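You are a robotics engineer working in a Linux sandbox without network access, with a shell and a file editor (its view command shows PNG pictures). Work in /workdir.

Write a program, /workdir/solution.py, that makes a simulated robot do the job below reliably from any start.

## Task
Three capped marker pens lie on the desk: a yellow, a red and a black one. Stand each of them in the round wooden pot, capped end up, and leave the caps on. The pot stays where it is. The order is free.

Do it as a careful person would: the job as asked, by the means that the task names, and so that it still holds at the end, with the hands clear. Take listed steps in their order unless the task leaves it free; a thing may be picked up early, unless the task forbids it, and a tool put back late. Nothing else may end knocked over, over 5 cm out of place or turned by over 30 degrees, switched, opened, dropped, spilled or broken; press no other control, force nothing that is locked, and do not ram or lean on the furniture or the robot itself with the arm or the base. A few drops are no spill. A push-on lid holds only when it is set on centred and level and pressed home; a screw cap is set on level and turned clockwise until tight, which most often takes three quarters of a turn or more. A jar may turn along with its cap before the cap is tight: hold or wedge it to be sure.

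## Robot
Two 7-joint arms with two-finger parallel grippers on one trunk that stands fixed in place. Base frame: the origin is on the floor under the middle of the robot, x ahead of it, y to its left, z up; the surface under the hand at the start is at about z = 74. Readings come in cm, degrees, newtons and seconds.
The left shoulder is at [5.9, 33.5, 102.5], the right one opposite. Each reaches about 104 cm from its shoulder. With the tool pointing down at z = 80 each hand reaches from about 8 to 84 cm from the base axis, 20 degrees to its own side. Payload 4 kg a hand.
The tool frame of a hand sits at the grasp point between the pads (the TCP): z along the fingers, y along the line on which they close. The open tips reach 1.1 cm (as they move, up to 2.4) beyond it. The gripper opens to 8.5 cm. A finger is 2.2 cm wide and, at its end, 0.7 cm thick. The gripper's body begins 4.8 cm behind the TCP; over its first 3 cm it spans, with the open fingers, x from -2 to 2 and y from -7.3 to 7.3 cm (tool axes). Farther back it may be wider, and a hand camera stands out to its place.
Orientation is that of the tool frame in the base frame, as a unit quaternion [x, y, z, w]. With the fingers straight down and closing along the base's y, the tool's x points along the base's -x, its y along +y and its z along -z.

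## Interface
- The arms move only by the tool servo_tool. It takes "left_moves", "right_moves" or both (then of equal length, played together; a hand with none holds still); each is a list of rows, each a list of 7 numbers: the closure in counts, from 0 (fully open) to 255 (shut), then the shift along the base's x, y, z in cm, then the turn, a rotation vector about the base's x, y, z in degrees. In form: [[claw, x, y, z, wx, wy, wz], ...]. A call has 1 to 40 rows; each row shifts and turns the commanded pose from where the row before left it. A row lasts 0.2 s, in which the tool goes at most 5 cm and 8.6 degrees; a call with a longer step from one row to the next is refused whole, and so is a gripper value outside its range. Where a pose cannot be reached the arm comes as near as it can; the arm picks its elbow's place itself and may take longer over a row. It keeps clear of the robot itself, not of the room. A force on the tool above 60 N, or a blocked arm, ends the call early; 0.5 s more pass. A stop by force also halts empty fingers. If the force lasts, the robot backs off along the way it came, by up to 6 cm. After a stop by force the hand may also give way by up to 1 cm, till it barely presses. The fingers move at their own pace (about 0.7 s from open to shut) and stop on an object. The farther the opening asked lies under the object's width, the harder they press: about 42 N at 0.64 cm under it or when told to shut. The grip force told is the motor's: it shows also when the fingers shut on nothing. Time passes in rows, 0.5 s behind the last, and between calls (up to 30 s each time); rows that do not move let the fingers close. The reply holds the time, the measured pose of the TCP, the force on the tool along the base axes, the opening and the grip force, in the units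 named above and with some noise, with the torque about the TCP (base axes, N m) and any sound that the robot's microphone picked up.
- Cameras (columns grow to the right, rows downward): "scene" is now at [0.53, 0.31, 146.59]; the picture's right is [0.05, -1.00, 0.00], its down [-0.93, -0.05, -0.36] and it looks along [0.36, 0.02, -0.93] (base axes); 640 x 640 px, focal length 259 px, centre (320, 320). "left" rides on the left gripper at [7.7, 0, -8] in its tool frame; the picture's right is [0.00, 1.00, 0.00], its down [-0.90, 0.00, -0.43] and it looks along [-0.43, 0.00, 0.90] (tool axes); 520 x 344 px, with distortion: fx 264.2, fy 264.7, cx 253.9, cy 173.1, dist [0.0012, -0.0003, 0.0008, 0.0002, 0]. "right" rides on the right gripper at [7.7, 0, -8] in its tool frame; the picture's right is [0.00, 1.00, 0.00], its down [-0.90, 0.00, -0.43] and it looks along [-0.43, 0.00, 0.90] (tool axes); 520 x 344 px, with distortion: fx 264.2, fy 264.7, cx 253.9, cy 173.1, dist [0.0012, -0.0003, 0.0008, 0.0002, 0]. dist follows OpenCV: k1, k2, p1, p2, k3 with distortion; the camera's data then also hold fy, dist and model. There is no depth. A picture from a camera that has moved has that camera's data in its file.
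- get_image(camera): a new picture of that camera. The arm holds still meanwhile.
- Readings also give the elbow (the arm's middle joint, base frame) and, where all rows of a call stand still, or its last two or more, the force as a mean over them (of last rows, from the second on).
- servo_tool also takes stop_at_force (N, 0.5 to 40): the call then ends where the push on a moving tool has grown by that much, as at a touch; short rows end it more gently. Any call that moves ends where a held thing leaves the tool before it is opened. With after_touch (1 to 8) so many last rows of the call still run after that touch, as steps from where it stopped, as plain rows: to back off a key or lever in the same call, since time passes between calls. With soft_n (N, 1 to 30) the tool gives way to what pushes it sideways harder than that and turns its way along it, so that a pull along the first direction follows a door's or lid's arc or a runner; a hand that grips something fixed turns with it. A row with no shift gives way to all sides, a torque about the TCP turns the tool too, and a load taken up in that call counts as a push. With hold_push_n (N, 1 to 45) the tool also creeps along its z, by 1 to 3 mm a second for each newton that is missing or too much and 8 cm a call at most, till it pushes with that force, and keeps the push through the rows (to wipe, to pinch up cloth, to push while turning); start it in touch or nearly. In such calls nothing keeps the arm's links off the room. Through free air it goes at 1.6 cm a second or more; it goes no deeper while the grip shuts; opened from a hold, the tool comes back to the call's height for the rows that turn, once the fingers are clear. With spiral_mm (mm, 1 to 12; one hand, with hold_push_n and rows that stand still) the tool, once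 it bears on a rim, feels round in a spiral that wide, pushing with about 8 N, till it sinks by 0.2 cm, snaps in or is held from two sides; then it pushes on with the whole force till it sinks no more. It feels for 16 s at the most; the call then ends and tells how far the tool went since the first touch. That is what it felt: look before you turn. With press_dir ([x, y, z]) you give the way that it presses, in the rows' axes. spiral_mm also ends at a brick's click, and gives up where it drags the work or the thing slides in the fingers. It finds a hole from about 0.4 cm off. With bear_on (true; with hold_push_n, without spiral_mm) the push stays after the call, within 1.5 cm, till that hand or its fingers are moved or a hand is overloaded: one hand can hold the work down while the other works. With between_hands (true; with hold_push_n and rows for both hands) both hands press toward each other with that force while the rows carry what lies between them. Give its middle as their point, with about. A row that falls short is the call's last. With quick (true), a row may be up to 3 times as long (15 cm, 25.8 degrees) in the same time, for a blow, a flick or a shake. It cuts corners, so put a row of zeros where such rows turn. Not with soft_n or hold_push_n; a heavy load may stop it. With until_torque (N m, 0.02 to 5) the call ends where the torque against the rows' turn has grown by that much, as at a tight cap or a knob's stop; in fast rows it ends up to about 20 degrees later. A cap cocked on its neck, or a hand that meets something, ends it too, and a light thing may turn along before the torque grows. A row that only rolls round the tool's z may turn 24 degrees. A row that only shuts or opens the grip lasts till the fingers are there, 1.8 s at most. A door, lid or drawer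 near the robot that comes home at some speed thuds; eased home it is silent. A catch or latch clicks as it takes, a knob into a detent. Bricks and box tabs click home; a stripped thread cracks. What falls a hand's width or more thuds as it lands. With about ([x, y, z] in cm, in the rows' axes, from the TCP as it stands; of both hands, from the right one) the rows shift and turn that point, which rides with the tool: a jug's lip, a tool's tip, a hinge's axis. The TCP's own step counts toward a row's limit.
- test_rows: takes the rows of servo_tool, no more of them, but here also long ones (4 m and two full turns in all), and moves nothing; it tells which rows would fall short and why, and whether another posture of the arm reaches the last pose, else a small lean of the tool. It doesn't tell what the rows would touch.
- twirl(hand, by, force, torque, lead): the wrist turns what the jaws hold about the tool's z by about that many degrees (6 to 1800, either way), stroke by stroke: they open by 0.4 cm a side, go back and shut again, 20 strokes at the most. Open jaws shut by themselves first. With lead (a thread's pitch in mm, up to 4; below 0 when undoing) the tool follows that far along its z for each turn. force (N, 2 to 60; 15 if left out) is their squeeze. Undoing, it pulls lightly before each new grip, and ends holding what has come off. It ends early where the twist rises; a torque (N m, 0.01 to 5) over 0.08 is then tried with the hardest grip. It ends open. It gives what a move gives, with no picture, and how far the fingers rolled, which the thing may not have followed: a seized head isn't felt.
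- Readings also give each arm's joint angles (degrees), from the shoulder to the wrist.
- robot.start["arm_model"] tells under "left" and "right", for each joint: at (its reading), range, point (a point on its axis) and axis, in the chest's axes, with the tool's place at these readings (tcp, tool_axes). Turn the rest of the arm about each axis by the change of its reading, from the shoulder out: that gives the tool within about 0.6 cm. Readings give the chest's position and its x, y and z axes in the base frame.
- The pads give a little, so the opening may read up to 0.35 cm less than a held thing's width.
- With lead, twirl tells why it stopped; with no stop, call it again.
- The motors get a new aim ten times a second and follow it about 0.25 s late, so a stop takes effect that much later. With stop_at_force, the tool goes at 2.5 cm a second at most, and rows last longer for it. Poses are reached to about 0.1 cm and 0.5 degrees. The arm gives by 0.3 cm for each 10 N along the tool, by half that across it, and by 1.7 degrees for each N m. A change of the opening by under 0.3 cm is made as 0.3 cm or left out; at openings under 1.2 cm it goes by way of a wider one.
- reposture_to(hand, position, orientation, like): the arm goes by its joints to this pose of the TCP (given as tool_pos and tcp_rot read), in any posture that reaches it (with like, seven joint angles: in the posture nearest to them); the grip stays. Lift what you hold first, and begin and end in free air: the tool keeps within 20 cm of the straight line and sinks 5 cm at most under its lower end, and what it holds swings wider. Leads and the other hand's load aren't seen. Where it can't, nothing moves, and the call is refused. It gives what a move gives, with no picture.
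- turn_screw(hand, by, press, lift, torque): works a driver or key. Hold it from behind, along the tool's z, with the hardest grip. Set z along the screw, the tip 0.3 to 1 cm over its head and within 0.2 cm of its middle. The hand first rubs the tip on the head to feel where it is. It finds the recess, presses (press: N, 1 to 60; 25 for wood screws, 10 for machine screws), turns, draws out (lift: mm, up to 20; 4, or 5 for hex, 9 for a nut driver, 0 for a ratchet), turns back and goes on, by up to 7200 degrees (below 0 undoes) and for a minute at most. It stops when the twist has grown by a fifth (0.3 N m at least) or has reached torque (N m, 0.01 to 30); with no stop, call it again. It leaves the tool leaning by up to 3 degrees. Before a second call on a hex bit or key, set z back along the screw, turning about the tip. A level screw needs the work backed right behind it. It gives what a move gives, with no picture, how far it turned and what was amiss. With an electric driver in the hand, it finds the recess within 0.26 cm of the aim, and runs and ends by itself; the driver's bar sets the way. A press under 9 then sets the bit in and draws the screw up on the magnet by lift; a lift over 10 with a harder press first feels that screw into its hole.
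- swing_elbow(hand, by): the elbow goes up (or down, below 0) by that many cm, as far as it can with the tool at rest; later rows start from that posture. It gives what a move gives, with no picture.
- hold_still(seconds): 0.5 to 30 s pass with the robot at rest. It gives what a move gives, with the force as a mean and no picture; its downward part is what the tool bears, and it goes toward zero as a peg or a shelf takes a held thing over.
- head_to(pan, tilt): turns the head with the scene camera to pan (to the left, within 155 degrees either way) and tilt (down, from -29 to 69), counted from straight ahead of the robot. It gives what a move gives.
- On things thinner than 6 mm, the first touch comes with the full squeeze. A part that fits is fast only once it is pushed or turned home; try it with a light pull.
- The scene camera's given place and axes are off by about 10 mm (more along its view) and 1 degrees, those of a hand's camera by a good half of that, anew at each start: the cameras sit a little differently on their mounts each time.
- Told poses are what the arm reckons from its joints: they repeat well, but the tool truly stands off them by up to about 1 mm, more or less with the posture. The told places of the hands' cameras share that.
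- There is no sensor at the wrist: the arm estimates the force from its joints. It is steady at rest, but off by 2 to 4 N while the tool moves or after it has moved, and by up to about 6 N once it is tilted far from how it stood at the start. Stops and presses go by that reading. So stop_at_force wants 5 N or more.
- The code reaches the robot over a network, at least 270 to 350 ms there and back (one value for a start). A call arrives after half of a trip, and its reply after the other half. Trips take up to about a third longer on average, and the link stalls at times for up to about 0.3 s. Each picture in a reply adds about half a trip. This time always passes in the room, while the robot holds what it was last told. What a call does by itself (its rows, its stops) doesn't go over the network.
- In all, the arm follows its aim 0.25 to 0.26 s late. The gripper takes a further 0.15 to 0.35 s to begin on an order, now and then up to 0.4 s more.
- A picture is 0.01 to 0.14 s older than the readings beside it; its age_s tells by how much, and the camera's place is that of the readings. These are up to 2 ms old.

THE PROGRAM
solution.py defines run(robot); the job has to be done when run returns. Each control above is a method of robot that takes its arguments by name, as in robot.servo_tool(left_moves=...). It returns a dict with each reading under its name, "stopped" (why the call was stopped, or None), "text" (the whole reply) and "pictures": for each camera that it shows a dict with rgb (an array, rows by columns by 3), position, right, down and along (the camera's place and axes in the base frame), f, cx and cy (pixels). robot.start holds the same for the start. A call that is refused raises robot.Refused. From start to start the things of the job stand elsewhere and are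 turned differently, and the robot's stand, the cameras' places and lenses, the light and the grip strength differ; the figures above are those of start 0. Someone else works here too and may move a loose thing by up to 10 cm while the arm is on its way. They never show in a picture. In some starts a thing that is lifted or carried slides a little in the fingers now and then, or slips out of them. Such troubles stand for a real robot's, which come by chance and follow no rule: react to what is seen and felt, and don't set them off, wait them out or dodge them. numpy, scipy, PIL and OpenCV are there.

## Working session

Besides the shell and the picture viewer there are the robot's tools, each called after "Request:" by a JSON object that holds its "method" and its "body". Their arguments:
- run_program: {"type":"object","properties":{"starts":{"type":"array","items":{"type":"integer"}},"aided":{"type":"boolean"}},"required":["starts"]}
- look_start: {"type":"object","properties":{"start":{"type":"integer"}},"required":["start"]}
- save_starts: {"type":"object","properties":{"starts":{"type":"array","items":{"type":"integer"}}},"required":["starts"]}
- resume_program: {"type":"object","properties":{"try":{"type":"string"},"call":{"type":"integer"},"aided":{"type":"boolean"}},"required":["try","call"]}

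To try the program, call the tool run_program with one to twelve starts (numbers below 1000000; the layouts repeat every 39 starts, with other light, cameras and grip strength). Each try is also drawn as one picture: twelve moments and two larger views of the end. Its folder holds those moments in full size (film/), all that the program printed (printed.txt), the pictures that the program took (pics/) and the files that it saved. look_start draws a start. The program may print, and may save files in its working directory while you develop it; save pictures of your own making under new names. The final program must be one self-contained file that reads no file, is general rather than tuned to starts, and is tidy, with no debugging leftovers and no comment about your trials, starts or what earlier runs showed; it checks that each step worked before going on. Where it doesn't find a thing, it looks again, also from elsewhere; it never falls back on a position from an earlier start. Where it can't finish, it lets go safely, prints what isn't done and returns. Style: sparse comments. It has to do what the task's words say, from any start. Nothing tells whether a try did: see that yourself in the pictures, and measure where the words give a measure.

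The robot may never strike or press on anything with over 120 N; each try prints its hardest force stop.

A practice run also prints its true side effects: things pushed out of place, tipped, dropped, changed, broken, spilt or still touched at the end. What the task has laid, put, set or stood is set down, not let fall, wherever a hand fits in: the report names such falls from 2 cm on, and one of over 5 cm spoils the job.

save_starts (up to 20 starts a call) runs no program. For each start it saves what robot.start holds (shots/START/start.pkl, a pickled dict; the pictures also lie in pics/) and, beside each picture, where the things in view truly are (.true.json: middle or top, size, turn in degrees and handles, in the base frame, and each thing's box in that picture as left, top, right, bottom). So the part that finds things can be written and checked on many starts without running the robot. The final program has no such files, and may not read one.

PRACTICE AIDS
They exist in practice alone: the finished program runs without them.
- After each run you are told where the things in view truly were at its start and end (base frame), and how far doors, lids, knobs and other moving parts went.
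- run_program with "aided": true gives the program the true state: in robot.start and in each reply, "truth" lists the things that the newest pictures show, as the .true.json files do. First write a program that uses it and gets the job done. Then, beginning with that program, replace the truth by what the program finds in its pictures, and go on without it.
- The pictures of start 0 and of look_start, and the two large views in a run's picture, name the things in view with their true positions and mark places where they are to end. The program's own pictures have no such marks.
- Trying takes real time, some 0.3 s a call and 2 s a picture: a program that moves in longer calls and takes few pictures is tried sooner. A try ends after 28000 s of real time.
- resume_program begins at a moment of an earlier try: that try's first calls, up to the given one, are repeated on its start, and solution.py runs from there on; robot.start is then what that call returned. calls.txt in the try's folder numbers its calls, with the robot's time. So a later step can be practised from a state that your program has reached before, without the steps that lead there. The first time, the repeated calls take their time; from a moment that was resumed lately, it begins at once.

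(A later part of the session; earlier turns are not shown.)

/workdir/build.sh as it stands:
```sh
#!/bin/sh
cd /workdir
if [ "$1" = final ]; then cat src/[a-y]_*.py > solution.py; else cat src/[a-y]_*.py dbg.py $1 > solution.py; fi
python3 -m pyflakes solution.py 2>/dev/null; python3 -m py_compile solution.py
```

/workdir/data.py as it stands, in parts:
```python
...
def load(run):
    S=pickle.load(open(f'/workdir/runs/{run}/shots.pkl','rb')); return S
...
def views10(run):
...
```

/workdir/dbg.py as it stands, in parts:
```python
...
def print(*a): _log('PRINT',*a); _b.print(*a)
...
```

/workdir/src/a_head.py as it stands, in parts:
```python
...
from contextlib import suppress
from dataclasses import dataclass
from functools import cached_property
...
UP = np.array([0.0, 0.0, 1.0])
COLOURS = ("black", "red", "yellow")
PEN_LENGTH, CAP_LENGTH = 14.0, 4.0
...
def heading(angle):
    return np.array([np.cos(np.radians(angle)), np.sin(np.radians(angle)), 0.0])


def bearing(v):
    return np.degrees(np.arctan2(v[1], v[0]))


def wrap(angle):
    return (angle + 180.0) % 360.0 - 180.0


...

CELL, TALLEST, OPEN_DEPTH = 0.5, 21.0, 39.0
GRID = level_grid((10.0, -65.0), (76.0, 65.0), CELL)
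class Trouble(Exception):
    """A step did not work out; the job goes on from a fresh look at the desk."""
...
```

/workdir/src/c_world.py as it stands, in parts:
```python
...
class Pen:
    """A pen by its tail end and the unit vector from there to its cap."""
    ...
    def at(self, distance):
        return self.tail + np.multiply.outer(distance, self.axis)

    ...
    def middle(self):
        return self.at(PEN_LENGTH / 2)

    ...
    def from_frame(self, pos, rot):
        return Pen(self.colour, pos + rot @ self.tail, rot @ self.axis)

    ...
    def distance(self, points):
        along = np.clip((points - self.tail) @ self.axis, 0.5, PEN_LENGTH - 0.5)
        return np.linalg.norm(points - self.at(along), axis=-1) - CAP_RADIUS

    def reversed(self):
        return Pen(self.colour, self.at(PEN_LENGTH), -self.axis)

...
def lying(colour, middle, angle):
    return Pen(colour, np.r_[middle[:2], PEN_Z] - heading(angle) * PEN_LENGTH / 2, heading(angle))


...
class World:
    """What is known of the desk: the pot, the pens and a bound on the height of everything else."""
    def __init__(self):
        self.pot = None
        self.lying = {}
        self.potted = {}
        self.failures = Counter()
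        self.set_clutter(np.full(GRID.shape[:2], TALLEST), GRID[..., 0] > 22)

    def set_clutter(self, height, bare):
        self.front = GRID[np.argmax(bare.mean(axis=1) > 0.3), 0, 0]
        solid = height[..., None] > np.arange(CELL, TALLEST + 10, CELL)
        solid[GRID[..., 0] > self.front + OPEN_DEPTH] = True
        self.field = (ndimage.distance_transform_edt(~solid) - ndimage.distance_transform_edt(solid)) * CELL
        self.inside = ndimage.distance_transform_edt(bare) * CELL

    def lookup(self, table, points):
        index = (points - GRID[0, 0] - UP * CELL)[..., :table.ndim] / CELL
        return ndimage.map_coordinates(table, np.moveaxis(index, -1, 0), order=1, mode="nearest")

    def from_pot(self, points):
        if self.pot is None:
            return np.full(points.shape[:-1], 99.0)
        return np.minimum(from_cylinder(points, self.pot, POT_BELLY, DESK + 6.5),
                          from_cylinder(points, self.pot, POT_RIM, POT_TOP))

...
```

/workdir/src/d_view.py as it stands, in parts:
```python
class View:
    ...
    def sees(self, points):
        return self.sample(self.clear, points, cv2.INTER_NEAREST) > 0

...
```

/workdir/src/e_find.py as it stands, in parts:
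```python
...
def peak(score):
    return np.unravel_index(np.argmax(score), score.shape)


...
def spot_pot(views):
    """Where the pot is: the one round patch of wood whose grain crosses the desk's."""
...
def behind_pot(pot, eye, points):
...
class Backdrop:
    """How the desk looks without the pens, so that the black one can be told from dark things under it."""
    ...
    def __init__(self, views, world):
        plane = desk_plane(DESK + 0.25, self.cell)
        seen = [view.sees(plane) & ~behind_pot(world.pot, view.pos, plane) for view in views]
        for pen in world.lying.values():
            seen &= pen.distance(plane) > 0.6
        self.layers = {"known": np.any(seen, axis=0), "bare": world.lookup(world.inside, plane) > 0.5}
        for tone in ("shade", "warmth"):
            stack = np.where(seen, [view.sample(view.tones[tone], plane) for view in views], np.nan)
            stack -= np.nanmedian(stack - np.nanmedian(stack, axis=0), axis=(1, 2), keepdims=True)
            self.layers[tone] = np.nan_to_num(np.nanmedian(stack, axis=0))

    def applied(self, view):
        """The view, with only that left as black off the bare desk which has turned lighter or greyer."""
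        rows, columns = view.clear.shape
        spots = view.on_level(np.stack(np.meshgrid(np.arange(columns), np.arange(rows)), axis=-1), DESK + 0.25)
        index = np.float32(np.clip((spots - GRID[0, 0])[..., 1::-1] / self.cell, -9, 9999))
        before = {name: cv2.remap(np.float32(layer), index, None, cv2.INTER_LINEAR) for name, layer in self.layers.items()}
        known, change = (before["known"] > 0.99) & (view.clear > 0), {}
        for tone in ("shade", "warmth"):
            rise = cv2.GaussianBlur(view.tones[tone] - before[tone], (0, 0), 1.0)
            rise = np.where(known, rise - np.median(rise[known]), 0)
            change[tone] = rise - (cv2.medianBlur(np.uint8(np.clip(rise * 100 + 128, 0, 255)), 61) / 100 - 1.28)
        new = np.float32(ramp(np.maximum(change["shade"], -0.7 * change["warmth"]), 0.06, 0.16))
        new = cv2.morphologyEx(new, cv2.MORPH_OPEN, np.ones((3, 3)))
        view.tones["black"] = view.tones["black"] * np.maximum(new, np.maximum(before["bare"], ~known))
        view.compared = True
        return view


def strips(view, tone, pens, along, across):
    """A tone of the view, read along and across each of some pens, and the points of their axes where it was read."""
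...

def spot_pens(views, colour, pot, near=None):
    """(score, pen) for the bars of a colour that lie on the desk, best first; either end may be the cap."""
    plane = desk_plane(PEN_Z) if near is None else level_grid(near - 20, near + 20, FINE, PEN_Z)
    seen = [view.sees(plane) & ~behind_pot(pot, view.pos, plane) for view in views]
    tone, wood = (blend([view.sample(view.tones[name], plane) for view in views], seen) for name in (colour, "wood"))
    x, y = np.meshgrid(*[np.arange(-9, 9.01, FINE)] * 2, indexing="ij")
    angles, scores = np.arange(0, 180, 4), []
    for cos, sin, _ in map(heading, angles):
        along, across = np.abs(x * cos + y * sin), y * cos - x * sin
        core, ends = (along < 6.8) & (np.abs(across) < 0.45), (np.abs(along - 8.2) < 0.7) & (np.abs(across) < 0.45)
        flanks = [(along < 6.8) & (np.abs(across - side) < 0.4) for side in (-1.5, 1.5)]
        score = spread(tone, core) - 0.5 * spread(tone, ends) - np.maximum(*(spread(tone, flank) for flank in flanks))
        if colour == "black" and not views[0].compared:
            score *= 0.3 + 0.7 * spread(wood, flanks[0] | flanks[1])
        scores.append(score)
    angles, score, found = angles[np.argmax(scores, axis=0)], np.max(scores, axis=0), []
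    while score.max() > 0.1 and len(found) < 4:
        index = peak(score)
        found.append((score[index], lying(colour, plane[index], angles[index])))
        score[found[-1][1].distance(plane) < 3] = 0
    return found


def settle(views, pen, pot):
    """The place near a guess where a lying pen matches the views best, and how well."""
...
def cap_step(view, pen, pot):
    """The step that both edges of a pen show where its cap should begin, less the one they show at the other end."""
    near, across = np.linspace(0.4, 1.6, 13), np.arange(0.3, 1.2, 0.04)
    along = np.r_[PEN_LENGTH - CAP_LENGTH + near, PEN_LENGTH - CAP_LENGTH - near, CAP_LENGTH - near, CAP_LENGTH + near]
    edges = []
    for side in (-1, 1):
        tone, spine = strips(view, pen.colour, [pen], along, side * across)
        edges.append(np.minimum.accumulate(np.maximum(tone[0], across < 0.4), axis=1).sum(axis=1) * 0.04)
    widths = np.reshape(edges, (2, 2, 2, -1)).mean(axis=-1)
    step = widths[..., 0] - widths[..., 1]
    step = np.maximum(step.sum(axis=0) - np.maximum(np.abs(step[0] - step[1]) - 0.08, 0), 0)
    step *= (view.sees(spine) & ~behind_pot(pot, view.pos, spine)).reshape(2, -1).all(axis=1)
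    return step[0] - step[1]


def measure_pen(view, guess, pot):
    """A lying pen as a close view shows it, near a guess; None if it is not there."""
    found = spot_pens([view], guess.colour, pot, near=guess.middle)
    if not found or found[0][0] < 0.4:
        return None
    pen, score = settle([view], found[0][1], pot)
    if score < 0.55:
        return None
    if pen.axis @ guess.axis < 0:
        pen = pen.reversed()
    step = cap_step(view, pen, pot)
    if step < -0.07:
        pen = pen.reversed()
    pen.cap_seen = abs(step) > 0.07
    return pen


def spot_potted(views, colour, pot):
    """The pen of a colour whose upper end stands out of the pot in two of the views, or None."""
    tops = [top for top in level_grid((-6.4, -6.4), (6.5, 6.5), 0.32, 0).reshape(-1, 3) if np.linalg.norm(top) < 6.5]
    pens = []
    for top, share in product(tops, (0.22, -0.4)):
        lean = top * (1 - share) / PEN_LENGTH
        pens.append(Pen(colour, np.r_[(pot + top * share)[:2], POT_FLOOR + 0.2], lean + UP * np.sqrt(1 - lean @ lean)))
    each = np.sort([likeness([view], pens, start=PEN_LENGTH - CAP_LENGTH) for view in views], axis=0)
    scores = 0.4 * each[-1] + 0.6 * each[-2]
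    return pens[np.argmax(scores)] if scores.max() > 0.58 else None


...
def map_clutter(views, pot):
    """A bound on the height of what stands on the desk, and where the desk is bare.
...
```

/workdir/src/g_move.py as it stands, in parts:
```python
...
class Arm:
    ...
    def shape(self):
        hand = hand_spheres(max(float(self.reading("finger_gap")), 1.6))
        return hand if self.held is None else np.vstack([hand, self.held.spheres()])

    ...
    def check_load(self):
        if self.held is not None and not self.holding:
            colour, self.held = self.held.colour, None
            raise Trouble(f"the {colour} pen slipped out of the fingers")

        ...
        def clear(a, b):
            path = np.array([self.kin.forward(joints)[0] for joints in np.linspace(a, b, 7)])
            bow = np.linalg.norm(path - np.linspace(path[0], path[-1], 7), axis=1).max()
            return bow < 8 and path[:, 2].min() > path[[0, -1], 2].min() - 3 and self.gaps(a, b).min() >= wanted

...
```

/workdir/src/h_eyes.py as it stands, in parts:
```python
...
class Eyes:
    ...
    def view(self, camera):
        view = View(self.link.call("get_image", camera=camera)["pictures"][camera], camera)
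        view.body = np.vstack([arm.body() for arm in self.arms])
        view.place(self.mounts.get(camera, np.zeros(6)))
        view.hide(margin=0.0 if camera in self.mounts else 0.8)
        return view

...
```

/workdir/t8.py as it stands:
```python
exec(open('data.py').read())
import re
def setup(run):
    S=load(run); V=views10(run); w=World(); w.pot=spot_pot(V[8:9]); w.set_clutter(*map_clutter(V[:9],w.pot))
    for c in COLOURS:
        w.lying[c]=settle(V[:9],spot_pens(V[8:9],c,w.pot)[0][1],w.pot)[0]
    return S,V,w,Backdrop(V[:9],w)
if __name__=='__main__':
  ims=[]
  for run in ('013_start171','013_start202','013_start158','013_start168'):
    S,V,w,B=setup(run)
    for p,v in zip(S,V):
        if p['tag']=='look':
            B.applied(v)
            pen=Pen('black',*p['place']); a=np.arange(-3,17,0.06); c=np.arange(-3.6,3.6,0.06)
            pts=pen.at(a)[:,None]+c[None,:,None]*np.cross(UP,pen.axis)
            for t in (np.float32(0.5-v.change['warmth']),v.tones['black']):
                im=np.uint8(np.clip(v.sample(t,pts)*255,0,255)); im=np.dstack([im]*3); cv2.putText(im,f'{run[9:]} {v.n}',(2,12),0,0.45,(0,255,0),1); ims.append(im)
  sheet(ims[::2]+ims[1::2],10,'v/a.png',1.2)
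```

```bash
cd /workdir; ./build.sh final; cat t9.py; cat data.py; cat show.py; ls runs | tail -30; grep -v 'carry gap' runs/012_start198/log.txt | cut -c1-170 | head -90
```

```text
exec(open('t8.py').read().split("if __name__")[0])
def rep(v,w,true):
    f=spot_pens([v],'black',w.pot,near=None if v.camera=='scene' else true.middle)
    if not f: return 'none'
    p,s=settle([v],f[0][1],w.pot)
    if p.axis@true.axis<0: p=p.reversed()
    d=p.middle-true.middle
    return f"spot {f[0][0]:.2f} 2nd {f[1][0] if len(f)>1 else 0:.2f} like {s:.2f} ax {d@true.axis:5.1f} lat {d@np.cross(UP,true.axis):5.2f} ang {wrap(bearing(p.axis)-bearing(true.axis)):5.1f} step {cap_step(v,p,w.pot):5.2f}"
for run in ('013_start171','013_start202','013_start158','013_start168'):
    S,V,w,B=setup(run)
    for p,v in zip(S,V):
        if p['tag']: print(run[9:],v.n,p['tag'][:8].ljust(8),rep(B.applied(v),w,Pen('black',*p['place'])))
S,V,w,B=setup('012_start198'); true=Pen('black',np.array([40.4,-26.1,74.75])-6*heading(-74),heading(-74))
for i in (16,17,18,15,75,78,96,116,124,147,151,155): print(i,V[i].camera,rep(B.applied(V[i]),w,true))
exec(open('/workdir/dev.py').read()); exec(open('/workdir/aid.py').read())
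import json
def true_things(start):
    T={}
    out=[]
    for s in (start%39,):
        for f in glob.glob(f'/workdir/shots/{s}/pics/*.true.json'):
            d=json.load(open(f)); out+= d if isinstance(d,list) else d.get('things',[])
    return out
def load(run):
    S=pickle.load(open(f'/workdir/runs/{run}/shots.pkl','rb')); return S
def truth_of(start):
    T=true_things(start); pot=truth_pot(T); dx=pot*0
    mat=[t for t in T if t['name']=='mouse mat'][0]; off=np.round((np.array(mat['centre'])-[38.4,-32.6,74.1])/5)*5
    pens={}
    for c,b,a in(('yellow',(35,15.9),-90),('red',(35.8,-15.5),-91),('black',(25.9,-20.6),-90)):
        b=np.r_[b,PEN_Z]+off
        near=[np.array(t['centre']) for t in T if t['name']=='marker pen' and np.linalg.norm(np.array(t['centre'])-b)<1]
        if near: b=near[0]
        pens[c]=Pen(c,b-6.1*heading(a),heading(a))
    return pot,pens,off,T
RUNS9=[39,41,43,44,46,48,49,53,58,64,70,75]
START=pickle.load(open('/workdir/shots/0/start.pkl','rb'))
def body(state):
    out=[]
    for side in('right','left'):
        kin=KIN[side]; pos=np.array(state[side+'_tool_pos']); rot=Rotation.from_quat(state[side+'_tcp_rot']).as_matrix()
        pts=kin.forward(np.array(state[side+'_joint angles']))[2][1::2]
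        links=np.vstack([np.linspace(pts[0],pts[1],9),np.linspace(pts[1],pts[2],7)])
        out+=[carried(hand_spheres(max(state[side+'_finger_gap'],1.0)),pos,rot),np.c_[links,np.full(len(links),5.5)]]
    return np.vstack(out)
KIN={s:Kinematics(START,s) for s in('right','left')}
def views_of(run,cache={}):
    S=load(run); V=[View(p,p['cam']) for p in S]
    for v,p in zip(V,S): v.tag=p['tag']; v.state=p['state']; v.body=body(p['state']); v.hide(0.8)
    return V
def surveyed(start):
    V=views_of(f'009_start{start}'); fn=f'/workdir/v/m{start}.npy'
    try: m,ms=np.load(fn)
    except OSError:
        m=calibrate(V[1:9],[],0.6); ms=calibrate(V[:1],V[1:9],1.0); np.save(fn,[m,ms])
    for v in V: v.place(ms if v.camera=='scene' else m); v.hide(0)
    return V
def views10(run):
    S=load(run); V=[]
    for p in S:
        v=View(p,p['cam']); v.state=p['state']; v.body=body(p['state'])
        m=p['mount']
        if m is None: m=next(q['mount'] for q in S if q['cam']==p['cam'] and q['mount'] is not None)
        v.place(m); v.hide(0); v.n=len(V); V.append(v)
    return V
import pickle,cv2,numpy as np,sys
def sheet(ims,cols,fn,scale=1):
    h=max(i.shape[0] for i in ims);w=max(i.shape[1] for i in ims)
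    ims=[np.pad(i,((0,h-i.shape[0]),(0,w-i.shape[1]),(0,0))) for i in ims]
    while len(ims)%cols: ims.append(np.zeros_like(ims[0]))
    m=np.vstack([np.hstack(ims[i:i+cols]) for i in range(0,len(ims),cols)])
    cv2.imwrite(fn,cv2.resize(m,None,fx=scale,fy=scale,interpolation=cv2.INTER_CUBIC if scale>1 else cv2.INTER_AREA)[:,:,::-1])
if __name__=='__main__':
    S=pickle.load(open(sys.argv[1]+'/shots.pkl','rb'))
    idx=eval(sys.argv[2]) if len(sys.argv)>2 else range(len(S))
    ims=[]
    for i in idx:
        im=S[i]['rgb'].copy(); cv2.putText(im,f"{i} {S[i].get('tag','')}",(5,20),0,0.6,(0,255,0),2); ims.append(im)
    sheet(ims,int(sys.argv[3]) if len(sys.argv)>3 else 3,'v/a.png',float(sys.argv[4]) if len(sys.argv)>4 else 1)
009_start53
009_start58
009_start64
009_start70
009_start75
010_start100
010_start122
010_start78
011_start156
011_start158
011_start161
011_start165
011_start168
011_start171
011_start174
011_start180
012_start156
012_start196
012_start198
012_start199
012_start201
012_start202
012_start203
012_start205
012_start206
012_start208
013_start158
013_start168
013_start171
013_start202
   0.0 map_desk 
  63.0    calibrate -> [ 0.59  0.09  0.16 -0.57 -0.32  0.37] 
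  63.0    calibrate -> [ 0.83 -1.4   0.38 -1.35 -0.25 -0.35] 
  63.0    fit_pot [V8] [ 54.25 -20.    79.5 ] -> [ 56.85 -21.1   74.  ] 
  63.0    spot_pot [V8] -> [ 56.85 -21.1   74.  ] 
  73.8    cap_step V9 Pen(black mid=[ 35.81 -26.66  74.75] b=90 up=0 cap=True) [ 56.85 -21.1   74.  ] -> -0.20 
  73.8    measure_pen V9 Pen(black mid=[ 35.75 -26.5   74.75] b=92 up=0 cap=True) [ 56.85 -21.1   74.  ] -> Pen(black mid=[ 35.81 -26.66  74.75] b=-90 up=-0 cap=True) 
  79.5    cap_step V10 Pen(red mid=[ 45.64 -21.64  74.75] b=89 up=0 cap=True) [ 56.85 -21.1   74.  ] -> -0.18 
  79.5    measure_pen V10 Pen(red mid=[ 45.5  -21.5   74.75] b=88 up=0 cap=True) [ 56.85 -21.1   74.  ] -> Pen(red mid=[ 45.64 -21.64  74.75] b=-91 up=-0 cap=True) 
  85.8    cap_step V11 Pen(yellow mid=[44.82  9.81 74.75] b=90 up=0 cap=True) [ 56.85 -21.1   74.  ] -> -0.19 
  85.8    measure_pen V11 Pen(yellow mid=[45.   10.   74.75] b=92 up=0 cap=True) [ 56.85 -21.1   74.  ] -> Pen(yellow mid=[44.82  9.81 74.75] b=-90 up=-0 cap=True) 
  90.7    fit_pot [V12] [ 56.85 -21.1   74.  ] -> [ 56.45 -20.8   74.  ] 
  90.7 pick  Grip(right 11.8 55 False c=0.1) Pen(black mid=[ 35.81 -26.66  74.75] b=-90 up=-0 cap=True)
  97.4    pot_unmoved -> True 
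 100.0    cap_step V14 Pen(black mid=[ 35.77 -26.51  74.75] b=-90 up=-0 cap=True) [ 56.45 -20.8   74.  ] -> 0.26 
 100.0    measure_pen V14 Pen(black mid=[ 35.81 -26.66  74.75] b=-90 up=-0 cap=True) [ 56.45 -20.8   74.  ] -> Pen(black mid=[ 35.77 -26.51  74.75] b=-90 up=-0 cap=True) 
 103.7    lower -> False 
 105.6    lower -> False 
 109.8    ! servo_tool stopped in row 3 (right hand): the held thing left the tool; the commanded  [] [array([ 41.01, -31.93,  80.46])] [array([0.2, 0.4, 0.1])]
 109.8 PRINT the black pen slipped out of the fingers; looking again
 109.8 recover 
 118.0    pot_unmoved -> True 
 130.9    measure_pen V16 Pen(black mid=[60.5  15.75 74.75] b=88 up=0 cap=True) [ 56.45 -20.8   74.  ] -> None 
 134.1    measure_pen V17 Pen(black mid=[60.75  0.   74.75] b=88 up=0 cap=True) [ 56.45 -20.8   74.  ] -> None 
 140.8    measure_pen V18 Pen(black mid=[ 35.75 -26.5   74.75] b=92 up=0 cap=True) [ 56.45 -20.8   74.  ] -> None 
 144.7    fit_pot [V19] [ 56.45 -20.8   74.  ] -> [ 56.45 -20.8   74.  ] 
 148.2    spot_potted [V19, V20] black [ 56.45 -20.8   74.  ] -> None 
 158.9    spot_potted [V19, V20, V21] black [ 56.45 -20.8   74.  ] -> None 
 167.4    spot_potted [V19, V20, V21, V22] black [ 56.45 -20.8   74.  ] -> None 
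 167.4 pick  Grip(right 11.8 55 False c=0.1) Pen(yellow mid=[44.82  9.81 74.75] b=-90 up=-0 cap=True)
 172.7    pot_unmoved -> True 
 176.3    cap_step V24 Pen(yellow mid=[44.79  9.94 74.75] b=-90 up=-0 cap=True) [ 56.45 -20.8   74.  ] -> 0.20 
 176.3    measure_pen V24 Pen(yellow mid=[44.82  9.81 74.75] b=-90 up=-0 cap=True) [ 56.45 -20.8   74.  ] -> Pen(yellow mid=[44.79  9.94 74.75] b=-90 up=-0 cap=True) 
 180.2    lower -> False 
 182.0    lower -> False 
 194.2    pot_unmoved -> True 
 194.2    held 26 25 like 0.59 0.50 same
 200.7    pot_unmoved -> True 
 200.7 put_in  right Stand(75 75 c=0.0)
 206.9    lower -> False 
 211.3    ! servo_tool stopped in row 18 (right hand): the force on the tool changed by as much as [] [array([ 56.68, -19.94,  88.05])] [array([ 0.9, -0.3,  1. ])]
 211.3    lower -> True 
 222.5    pot_unmoved -> True 
 237.3    measure_pen V29 Pen(black mid=[60.5  15.5  74.75] b=88 up=0 cap=True) [ 56.45 -20.8   74.  ] -> None 
 240.3    measure_pen V30 Pen(black mid=[60.5  -0.25 74.75] b=92 up=0 cap=True) [ 56.45 -20.8   74.  ] -> None 
 246.9    measure_pen V31 Pen(black mid=[ 35.75 -26.5   74.75] b=92 up=0 cap=True) [ 56.45 -20.8   74.  ] -> None 
 250.8    fit_pot [V32] [ 56.45 -20.8   74.  ] -> [ 56.45 -21.    74.  ] 
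 254.2    spot_potted [V32, V33] black [ 56.45 -21.    74.  ] -> None 
 254.2    spot_potted [V32, V33] yellow [ 56.45 -21.    74.  ] -> Pen(yellow mid=[ 57.04 -18.07  82.13] b=79 up=74 cap=True) 
 265.1    spot_potted [V32, V33, V34] black [ 56.45 -21.    74.  ] -> None 
 265.1    spot_potted [V32, V33, V34] yellow [ 56.45 -21.    74.  ] -> Pen(yellow mid=[ 57.04 -18.07  82.13] b=79 up=74 cap=True) 
 273.6    spot_potted [V32, V33, V34, V35] black [ 56.45 -21.    74.  ] -> None 
 273.6    spot_potted [V32, V33, V34, V35] yellow [ 56.45 -21.    74.  ] -> Pen(yellow mid=[ 57.04 -18.07  82.13] b=79 up=74 cap=True) 
 273.6    plan_shift -> [4.80, Grip(right 2 55 True c=4.4), Pen(red mid=[ 41.64 -19.64  74.75] b=-91 up=0 cap=True)] 
 273.6 pick  Grip(right 2 55 True c=4.4) Pen(red mid=[ 45.64 -21.64  74.75] b=-91 up=-0 cap=True)
 287.4    pot_unmoved -> True 
 289.7    cap_step V37 Pen(red mid=[ 45.74 -21.64  74.75] b=-91 up=-0 cap=True) [ 56.45 -21.    74.  ] -> 0.17 
 289.7    measure_pen V37 Pen(red mid=[ 45.64 -21.64  74.75] b=-91 up=-0 cap=True) [ 56.45 -21.    74.  ] -> Pen(red mid=[ 45.74 -21.64  74.75] b=-91 up=-0 cap=True) 
 293.5    lower -> False 
 295.2    lower -> False 
 297.9 lay  Grip(right 2 55 True c=4.4) Pen(red mid=[ 41.64 -19.64  74.75] b=-91 up=0 cap=True)
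 301.8    lower -> False 
 311.1    pot_unmoved -> True 
 325.9    measure_pen V39 Pen(black mid=[60.5  15.5  74.75] b=88 up=0 cap=True) [ 56.45 -21.    74.  ] -> None 
 329.0    measure_pen V40 Pen(black mid=[60.5  -0.25 74.75] b=92 up=0 cap=True) [ 56.45 -21.    74.  ] -> None 
 335.6    measure_pen V41 Pen(black mid=[ 35.75 -26.5   74.75] b=92 up=0 cap=True) [ 56.45 -21.    74.  ] -> None 
 335.6 pick  Grip(right 11.8 55 False c=0.0) Pen(red mid=[ 41.64 -19.64  74.75] b=-91 up=0 cap=True)
 339.6    pot_unmoved -> True 
 342.0    cap_step V43 Pen(red mid=[ 42.78 -19.74  74.75] b=-84 up=-0 cap=True) [ 56.45 -21.    74.  ] -> 0.00 
 342.0    measure_pen V43 Pen(red mid=[ 41.64 -19.64  74.75] b=-91 up=0 cap=True) [ 56.45 -21.    74.  ] -> Pen(red mid=[ 42.78 -19.74  74.75] b=-84 up=-0 cap=False) 
 342.0 PRINT the red pen is not where it was; looking again
 342.0 recover 
 349.7    pot_unmoved -> True 
 362.7    measure_pen V45 Pen(black mid=[60.5  15.5  74.75] b=88 up=0 cap=True) [ 56.45 -21.    74.  ] -> None 
 366.5    measure_pen V46 Pen(black mid=[60.75  0.   74.75] b=88 up=0 cap=True) [ 56.45 -21.    74.  ] -> None 
 373.2    measure_pen V47 Pen(black mid=[ 35.75 -26.5   74.75] b=92 up=0 cap=True) [ 56.45 -21.    74.  ] -> None 
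 379.4    cap_step V48 Pen(red mid=[ 42.71 -19.61  74.75] b=95 up=0 cap=True) [ 56.45 -21.    74.  ] -> -0.19 
 379.4    measure_pen V48 Pen(red mid=[ 42.75 -19.5   74.75] b=96 up=0 cap=True) [ 56.45 -21.    74.  ] -> Pen(red mid=[ 42.71 -19.61  74.75] b=-85 up=-0 cap=True) 
 382.8    fit_pot [V49] [ 56.45 -21.    74.  ] -> [ 56.45 -20.9   74.  ] 
 386.3    spot_potted [V49, V50] black [ 56.45 -20.9   74.  ] -> None 
 386.3    spot_potted [V49, V50] yellow [ 56.45 -20.9   74.  ] -> Pen(yellow mid=[ 57.04 -17.97  82.13] b=79 up=74 cap=True) 
 397.2    spot_potted [V49, V50, V51] black [ 56.45 -20.9   74.  ] -> None 
 397.2    spot_potted [V49, V50, V51] yellow [ 56.45 -20.9   74.  ] -> Pen(yellow mid=[ 57.04 -17.97  82.13] b=79 up=74 cap=True) 
 405.7    spot_potted [V49, V50, V51, V52] black [ 56.45 -20.9   74.  ] -> None 
 405.7    spot_potted [V49, V50, V51, V52] yellow [ 56.45 -20.9   74.  ] -> Pen(yellow mid=[ 57.04 -17.97  82.13] b=79 up=74 cap=True) 
 405.7 pick  Grip(right 11.8 62 False c=0.4) Pen(red mid=[ 42.71 -19.61  74.75] b=-85 up=-0 cap=True)
 410.9    pot_unmoved -> True 
 413.4    cap_step V54 Pen(red mid=[ 42.67 -19.53  74.75] b=-85 up=-0 cap=True) [ 56.45 -20.9   74.  ] -> 0.23 
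 413.4    measure_pen V54 Pen(red mid=[ 42.71 -19.61  74.75] b=-85 up=-0 cap=True) [ 56.45 -20.9   74.  ] -> Pen(red mid=[ 42.67 -19.53  74.75] b=-85 up=-0 cap=True) 
 417.0    lower -> False 
```

View /workdir/start0/pics/000_scene.png

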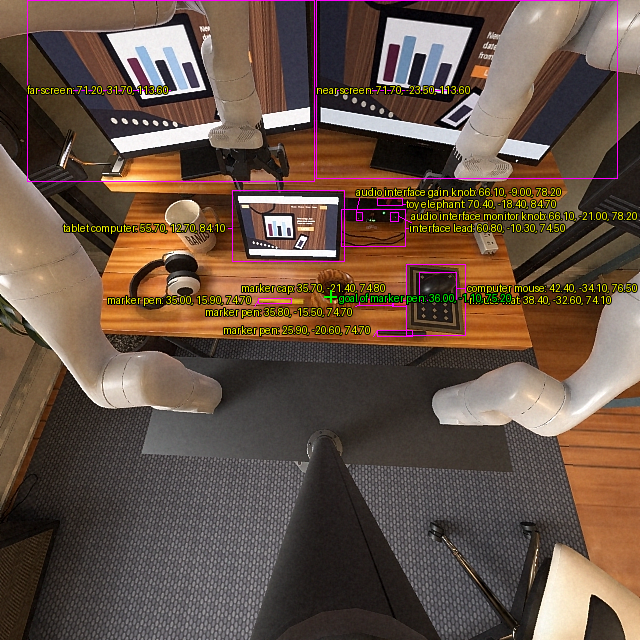

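```bash
cd /workdir; cp -r src src_v12; cat t8.py; python3 - <<'EOF'
import re
def sub(fn,a,b,n=1):
    s=open(fn).read(); assert s.count(a)>=1,(fn,a); open(fn,'w').write(s.replace(a,b) if n==0 else s.replace(a,b,n))

# world
sub('src/c_world.py','''        self.potted = {}
        self.failures = Counter()
        self.set_clutter(np.full(GRID.shape[:2], TALLEST), GRID[..., 0] > 22)

    def set_clutter(self, height, bare):
        self.front = GRID[np.argmax(bare.mean(axis=1) > 0.3), 0, 0]
        solid = height[..., None] > np.arange(CELL, TALLEST + 10, CELL)
        solid[GRID[..., 0] > self.front + OPEN_DEPTH] = True
        self.field = (ndimage.distance_transform_edt(~solid) - ndimage.distance_transform_edt(solid)) * CELL
        self.inside = ndimage.distance_transform_edt(bare) * CELL
''','''        self.potted = {}
        self.last_seen = {}
        self.failures = Counter()
        self.height, self.bare = np.full(GRID.shape[:2], TALLEST), np.zeros(GRID.shape[:2], bool)
        self.add_map(self.height, self.bare)

    def add_map(self, height, bare):
        self.height, self.bare = np.minimum(self.height, height), self.bare | bare
        self.front = GRID[np.argmax(self.bare.mean(axis=1) > 0.3), 0, 0] if bare.any() else NEAREST_FRONT
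        solid = self.height[..., None] > np.arange(CELL, TALLEST + 10, CELL)
        solid[GRID[..., 0] > self.front + OPEN_DEPTH] = True
        self.field = (ndimage.distance_transform_edt(~solid) - ndimage.distance_transform_edt(solid)) * CELL
        self.inside = ndimage.distance_transform_edt(self.bare) * CELL
''')
sub('src/c_world.py','''    def from_pot(self, points):''','''    def has_room_for(self, pen):
        over = pen.at(np.linspace(1, PEN_LENGTH - 1, 7)) + UP
        return pen.middle[0] > self.front and np.median(self.lookup(self.field, over)) > -0.5

    def went_to_pot(self, colour):
        return colour in self.last_seen and self.from_pot(self.last_seen[colour].tail - UP * 8) < 3

    def from_pot(self, points):''')
sub('src/a_head.py','CELL, TALLEST, OPEN_DEPTH = 0.5, 21.0, 39.0','CELL, TALLEST, OPEN_DEPTH, NEAREST_FRONT = 0.5, 21.0, 39.0, 22.5')
EOF
```

```text
exec(open('data.py').read())
import re
def setup(run):
    S=load(run); V=views10(run); w=World(); w.pot=spot_pot(V[8:9]); w.set_clutter(*map_clutter(V[:9],w.pot))
    for c in COLOURS:
        w.lying[c]=settle(V[:9],spot_pens(V[8:9],c,w.pot)[0][1],w.pot)[0]
    return S,V,w,Backdrop(V[:9],w)
if __name__=='__main__':
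  ims=[]
  for run in ('013_start171','013_start202','013_start158','013_start168'):
    S,V,w,B=setup(run)
    for p,v in zip(S,V):
        if p['tag']=='look':
            B.applied(v)
            pen=Pen('black',*p['place']); a=np.arange(-3,17,0.06); c=np.arange(-3.6,3.6,0.06)
            pts=pen.at(a)[:,None]+c[None,:,None]*np.cross(UP,pen.axis)
            for t in (np.float32(0.5-v.change['warmth']),v.tones['black']):
                im=np.uint8(np.clip(v.sample(t,pts)*255,0,255)); im=np.dstack([im]*3); cv2.putText(im,f'{run[9:]} {v.n}',(2,12),0,0.45,(0,255,0),1); ims.append(im)
  sheet(ims[::2]+ims[1::2],10,'v/a.png',1.2)
```

```bash
cd /workdir; cat > ed.py <<'EOF'
def sub(fn,a,b):
    fn='/workdir/src/'+fn if not fn.startswith('/') else fn
    s=open(fn).read(); assert s.count(a)==1,(fn,s.count(a),a); open(fn,'w').write(s.replace(a,b))
EOF
python3 - <<'EOF'
from ed import sub
sub('c_world.py','''    def went_to_pot(self, colour):
        return colour in self.last_seen and self.from_pot(self.last_seen[colour].tail - UP * 8) < 3

''','''    def doubt(self, pen):
        """Note that a pen may lie about there and needs a close look."""
        self.lying[pen.colour] = replace(lying(pen.colour, pen.middle, bearing(pen.axis)), cap_seen=False)

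''')
sub('c_world.py','        self.last_seen = {}\n','        self.over_pot = set()\n')
sub('a_head.py','import dataclass','import dataclass, replace')
sub('g_move.py','''            colour, self.held = self.held.colour, None
            raise Trouble(f"the {colour} pen slipped out of the fingers")''','''            pen, self.held = self.held.from_frame(*self.pose), None
            self.world.doubt(pen)
            raise Trouble(f"the {pen.colour} pen slipped out of the fingers")''')

# finding
sub('e_find.py','''    def applied(self, view):
        """The view, with only that left as black off the bare desk which has turned lighter or greyer."""
        rows, columns = view.clear.shape
''','''    def apply(self, view):
        """Off the bare desk, leave only that as black in a view which has turned lighter or greyer."""
        rows, columns = view.clear.shape
''')
sub('e_find.py','''        known, change = (before["known"] > 0.99) & (view.clear > 0), {}
''','''        known, change = (before["known"] > 0.99) & (view.clear > 0), {}
        if view.compared or not known.any():
            return
''')
sub('e_find.py','''        view.compared = True
        return view
''','''        view.compared = True
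''')
sub('e_find.py','''def spot_pens(views, colour, pot, near=None):''','''def spot_pens(views, colour, world, near=None):''')
sub('e_find.py','''    seen = [view.sees(plane) & ~behind_pot(pot, view.pos, plane) for view in views]
    tone, wood''','''    seen = [view.sees(plane) & ~behind_pot(world.pot, view.pos, plane) for view in views]
    tone, wood''')
sub('e_find.py','''    while score.max() > 0.1 and len(found) < 4:
        index = peak(score)
        found.append((score[index], lying(colour, plane[index], angles[index])))
        score[found[-1][1].distance(plane) < 3] = 0
    return found
''','''    while score.max() > 0.1 and len(found) < 3:
        index = peak(score)
        pen = lying(colour, plane[index], angles[index])
        if world.has_room_for(pen):
            found.append((score[index], pen))
        score[pen.distance(plane) < 3] = 0
    return found
''')
sub('e_find.py','''    step *= (view.sees(spine) & ~behind_pot(pot, view.pos, spine)).reshape(2, -1).all(axis=1)
''','''    step *= (view.sees(spine) & ~behind_pot(pot, view.pos, spine)).reshape(2, -1).all(axis=1)
    if pen.colour == "black":
        step *= strips(view, "wood", [pen], along, np.array([-1.4, 1.4]))[0].reshape(2, -1).mean(axis=1) > 0.75
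''')
s=open('src/e_find.py').read()
a=s.index('def measure_pen'); b=s.index('def spot_potted')
s=s[:a]+'''def measure_pen(view, guess, world, reach):
    """A lying pen as a close view shows it, within reach of a guess; None if it is not there."""
    for score, pen in spot_pens([view], guess.colour, world, near=guess.middle):
        if score < 0.35 or np.linalg.norm(pen.middle - guess.middle) > reach:
            continue
        pen, score = settle([view], pen, world.pot)
        if score > (0.4 if pen.colour == "black" and view.compared else 0.55):
            if pen.axis @ guess.axis < 0:
                pen = pen.reversed()
            step = cap_step(view, pen, world.pot)
            return replace(pen.reversed() if step < -0.07 else pen, cap_seen=abs(step) > 0.07)
    return None


'''+s[b:]
open('src/e_find.py','w').write(s)
EOF
cat dev.py; cat > t9.py <<'EOF'
exec(open('data.py').read())
def setup(run):
    S=load(run); V=views10(run); w=World(); w.pot=spot_pot(V[8:9]); w.add_map(*map_clutter(V[:9],w.pot))
    for c in COLOURS:
        w.lying[c]=settle(V[:9],spot_pens(V[8:9],c,w)[0][1],w.pot)[0]
    return S,V,w,{'hand':Backdrop(V[:9],w),'scene':Backdrop(V[8:9],w)}
def rep(v,w,B,true):
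    B['scene' if v.camera=='scene' else 'hand'].apply(v)
    f=spot_pens([v],'black',w,near=None if v.camera=='scene' else true.middle)
    if not f: return 'none'
    p,s=settle([v],f[0][1],w.pot)
    if p.axis@true.axis<0: p=p.reversed()
    d=p.middle-true.middle
    return f"spot {f[0][0]:.2f} 2nd {f[1][0] if len(f)>1 else 0:.2f} like {s:.2f} ax {d@true.axis:5.1f} lat {d@np.cross(UP,true.axis):5.2f} ang {wrap(bearing(p.axis)-bearing(true.axis)):5.1f} step {cap_step(v,p,w.pot):5.2f}"
if __name__=='__main__':
  for run in ('013_start171','013_start202','013_start158','013_start168'):
    S,V,w,B=setup(run)
    for p,v in zip(S,V):
        if p['tag']: print(run[9:],v.n,p['tag'][:8].ljust(8),rep(v,w,B,Pen('black',*p['place'])))
  S,V,w,B=setup('012_start198'); true=Pen('black',np.array([40.4,-26.1,74.75])-6*heading(-74),heading(-74))
  for i in (16,17,18,15,75,78,96,116,124,147,151,155): print(i,V[i].camera,rep(V[i],w,B,true))
EOF
time python3 t9.py
```

```text
import glob,pickle,time,sys
for f in sorted(glob.glob('/workdir/src/[a-y]_*.py')): exec(compile(open(f).read(),f,'exec'))
from show import sheet
np.set_printoptions(precision=2,suppress=True,linewidth=200)
171 13 hover    spot 0.77 2nd 0.44 like 0.68 ax   0.2 lat  0.20 ang  -0.2 step  0.00
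171 14 caphover spot 0.89 2nd 0.49 like 0.76 ax   0.1 lat  0.17 ang   0.1 step  0.00
171 15 look     spot 0.88 2nd 0.50 like 0.78 ax   0.1 lat  0.21 ang   0.2 step  0.00
171 16 look2    spot 0.67 2nd 0.22 like 0.68 ax  -0.7 lat  0.08 ang  -0.5 step  0.00
171 17 scene    spot 0.53 2nd 0.20 like 0.42 ax   0.5 lat  0.33 ang   1.1 step  0.00
171 18 hover    spot 0.73 2nd 0.49 like 0.59 ax   0.2 lat  0.28 ang   0.8 step  0.00
171 19 caphover spot 0.81 2nd 0.39 like 0.72 ax   0.0 lat  0.30 ang  -1.1 step  0.00
171 20 look     spot 0.80 2nd 0.54 like 0.72 ax  -0.1 lat  0.36 ang  -1.1 step  0.00
171 21 look2    spot 0.56 2nd 0.28 like 0.46 ax  -1.2 lat  0.02 ang   0.3 step  0.00
171 22 scene    spot 0.61 2nd 0.20 like 0.50 ax  -0.3 lat  0.62 ang  -1.2 step  0.00
171 23 hover    spot 0.78 2nd 0.55 like 0.54 ax   0.2 lat  0.77 ang  -3.1 step  0.00
171 24 caphover spot 0.92 2nd 0.71 like 0.64 ax  -0.1 lat  1.20 ang  -2.1 step  0.00
171 25 look     spot 0.88 2nd 0.58 like 0.72 ax   0.0 lat  1.09 ang  -1.4 step  0.00
171 26 look2    spot 0.82 2nd 0.24 like 0.78 ax   0.0 lat  1.00 ang  -0.1 step  0.00
171 27 scene    spot 0.44 2nd 0.19 like 0.38 ax   0.5 lat  1.22 ang  -1.4 step  0.00
202 13 hover    spot 0.76 2nd 0.30 like 0.71 ax   0.1 lat  0.39 ang   0.4 step  0.00
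202 14 caphover spot 0.79 2nd 0.36 like 0.75 ax  -0.1 lat  0.45 ang   1.1 step  0.00
202 15 look     spot 0.80 2nd 0.39 like 0.70 ax   0.2 lat  0.43 ang   0.7 step  0.00
202 16 look2    spot 0.67 2nd 0.27 like 0.73 ax   0.2 lat  0.05 ang  -2.8 step  0.00
202 17 scene    spot 0.53 2nd 0.14 like 0.40 ax  -0.7 lat  0.49 ang   0.4 step  0.00
202 18 hover    spot 0.41 2nd 0.38 like 0.48 ax  -0.0 lat  0.58 ang   3.4 step  0.00
202 19 look     spot 0.68 2nd 0.38 like 0.67 ax   0.0 lat  0.47 ang   4.9 step  0.00
202 20 look2    spot 0.81 2nd 0.31 like 0.76 ax  -0.0 lat  0.19 ang   2.0 step  0.00
202 21 scene    spot 0.78 2nd 0.17 like 0.61 ax  -0.1 lat  0.63 ang   2.3 step  0.00
202 22 hover    spot 0.63 2nd 0.26 like 0.47 ax   0.8 lat  0.22 ang  -1.3 step  0.00
202 23 caphover spot 0.62 2nd 0.30 like 0.54 ax   0.2 lat  0.28 ang  -1.0 step  0.00
202 24 look     spot 0.68 2nd 0.37 like 0.49 ax   0.2 lat -0.20 ang  -0.4 step  0.00
202 25 look2    spot 0.49 2nd 0.35 like 0.43 ax  -0.6 lat -0.09 ang  -0.2 step  0.00
202 26 scene    spot 0.15 2nd 0.12 like 0.13 ax  -0.4 lat  0.01 ang  -0.7 step  0.00
202 27 hover    spot 0.63 2nd 0.32 like 0.49 ax   1.7 lat -0.02 ang   2.3 step  0.00
202 28 caphover spot 0.53 2nd 0.44 like 0.48 ax  -0.2 lat  0.49 ang  -0.5 step  0.00
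202 29 look     spot 0.54 2nd 0.22 like 0.50 ax  -0.1 lat  0.36 ang  -2.7 step  0.00
202 30 look2    spot 0.69 2nd 0.25 like 0.61 ax  -0.5 lat  0.29 ang  -1.5 step  0.00
202 31 scene    spot 0.33 2nd 0.25 like 0.28 ax  -0.5 lat  0.34 ang  -2.1 step  0.00
158 13 hover    spot 0.69 2nd 0.30 like 0.64 ax  -0.1 lat  0.06 ang   0.5 step  0.00
158 14 caphover spot 0.88 2nd 0.39 like 0.78 ax   0.1 lat  0.05 ang   0.5 step  0.00
158 15 look     spot 0.75 2nd 0.19 like 0.71 ax   0.1 lat  0.09 ang  -0.3 step  0.00
158 16 look2    spot 0.60 2nd 0.16 like 0.71 ax   0.0 lat -0.11 ang  -0.7 step  0.00
158 17 scene    spot 0.69 2nd 0.41 like 0.56 ax   0.6 lat  0.29 ang  -0.0 step  0.00
158 18 hover    spot 0.60 2nd 0.60 like 0.55 ax  -0.2 lat  0.43 ang   3.3 step  0.00
158 19 look     spot 0.87 2nd 0.47 like 0.77 ax   0.0 lat  0.08 ang  -0.5 step  0.00
158 20 look2    spot 0.73 2nd 0.26 like 0.72 ax  -0.2 lat -0.07 ang  -0.7 step  0.00
158 21 scene    spot 0.60 2nd 0.40 like 0.52 ax   0.3 lat -0.27 ang  -0.9 step  0.00
168 13 hover    spot 0.74 2nd 0.34 like 0.65 ax   0.1 lat  0.26 ang  -0.2 step  0.00
168 14 caphover spot 0.81 2nd 0.42 like 0.77 ax  -0.1 lat  0.27 ang  -0.3 step  0.00
168 15 look     spot 0.83 2nd 0.22 like 0.78 ax   0.2 lat  0.33 ang  -0.1 step  0.00
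168 16 look2    spot 0.63 2nd 0.16 like 0.73 ax   0.1 lat  0.22 ang  -1.2 step  0.00
168 17 scene    spot 0.56 2nd 0.50 like 0.56 ax  31.3 lat -16.20 ang  82.5 step  0.00
16 right none
17 right spot 0.76 2nd 0.18 like 0.83 ax  -1.2 lat  0.82 ang -17.3 step  0.00
18 right spot 0.92 2nd 0.21 like 0.91 ax   0.2 lat  0.54 ang -15.5 step  0.00
15 scene spot 0.60 2nd 0.46 like 0.43 ax  -0.1 lat  0.78 ang -13.5 step  0.00
75 scene spot 0.74 2nd 0.45 like 0.56 ax  -0.3 lat  0.04 ang   0.4 step  0.00
78 right spot 0.88 2nd 0.25 like 0.78 ax   0.0 lat  0.01 ang   2.4 step  0.00
96 right spot 0.91 2nd 0.22 like 0.85 ax   0.0 lat -0.03 ang   1.4 step  0.00
116 right spot 0.93 2nd 0.20 like 0.91 ax  -0.1 lat -0.19 ang  -0.1 step  0.00
124 right spot 0.93 2nd 0.33 like 0.89 ax  -0.1 lat -0.15 ang   0.0 step  0.00
147 right spot 0.90 2nd 0.22 like 0.84 ax   0.1 lat -0.06 ang   0.5 step  0.00
151 right spot 0.84 2nd 0.32 like 0.84 ax  -0.0 lat -0.00 ang   0.1 step  0.00
155 right spot 0.91 2nd 0.19 like 0.86 ax   0.1 lat -0.02 ang   1.4 step  0.00
real	1m25.327s
user	1m19.008s
sys	0m2.078s
```

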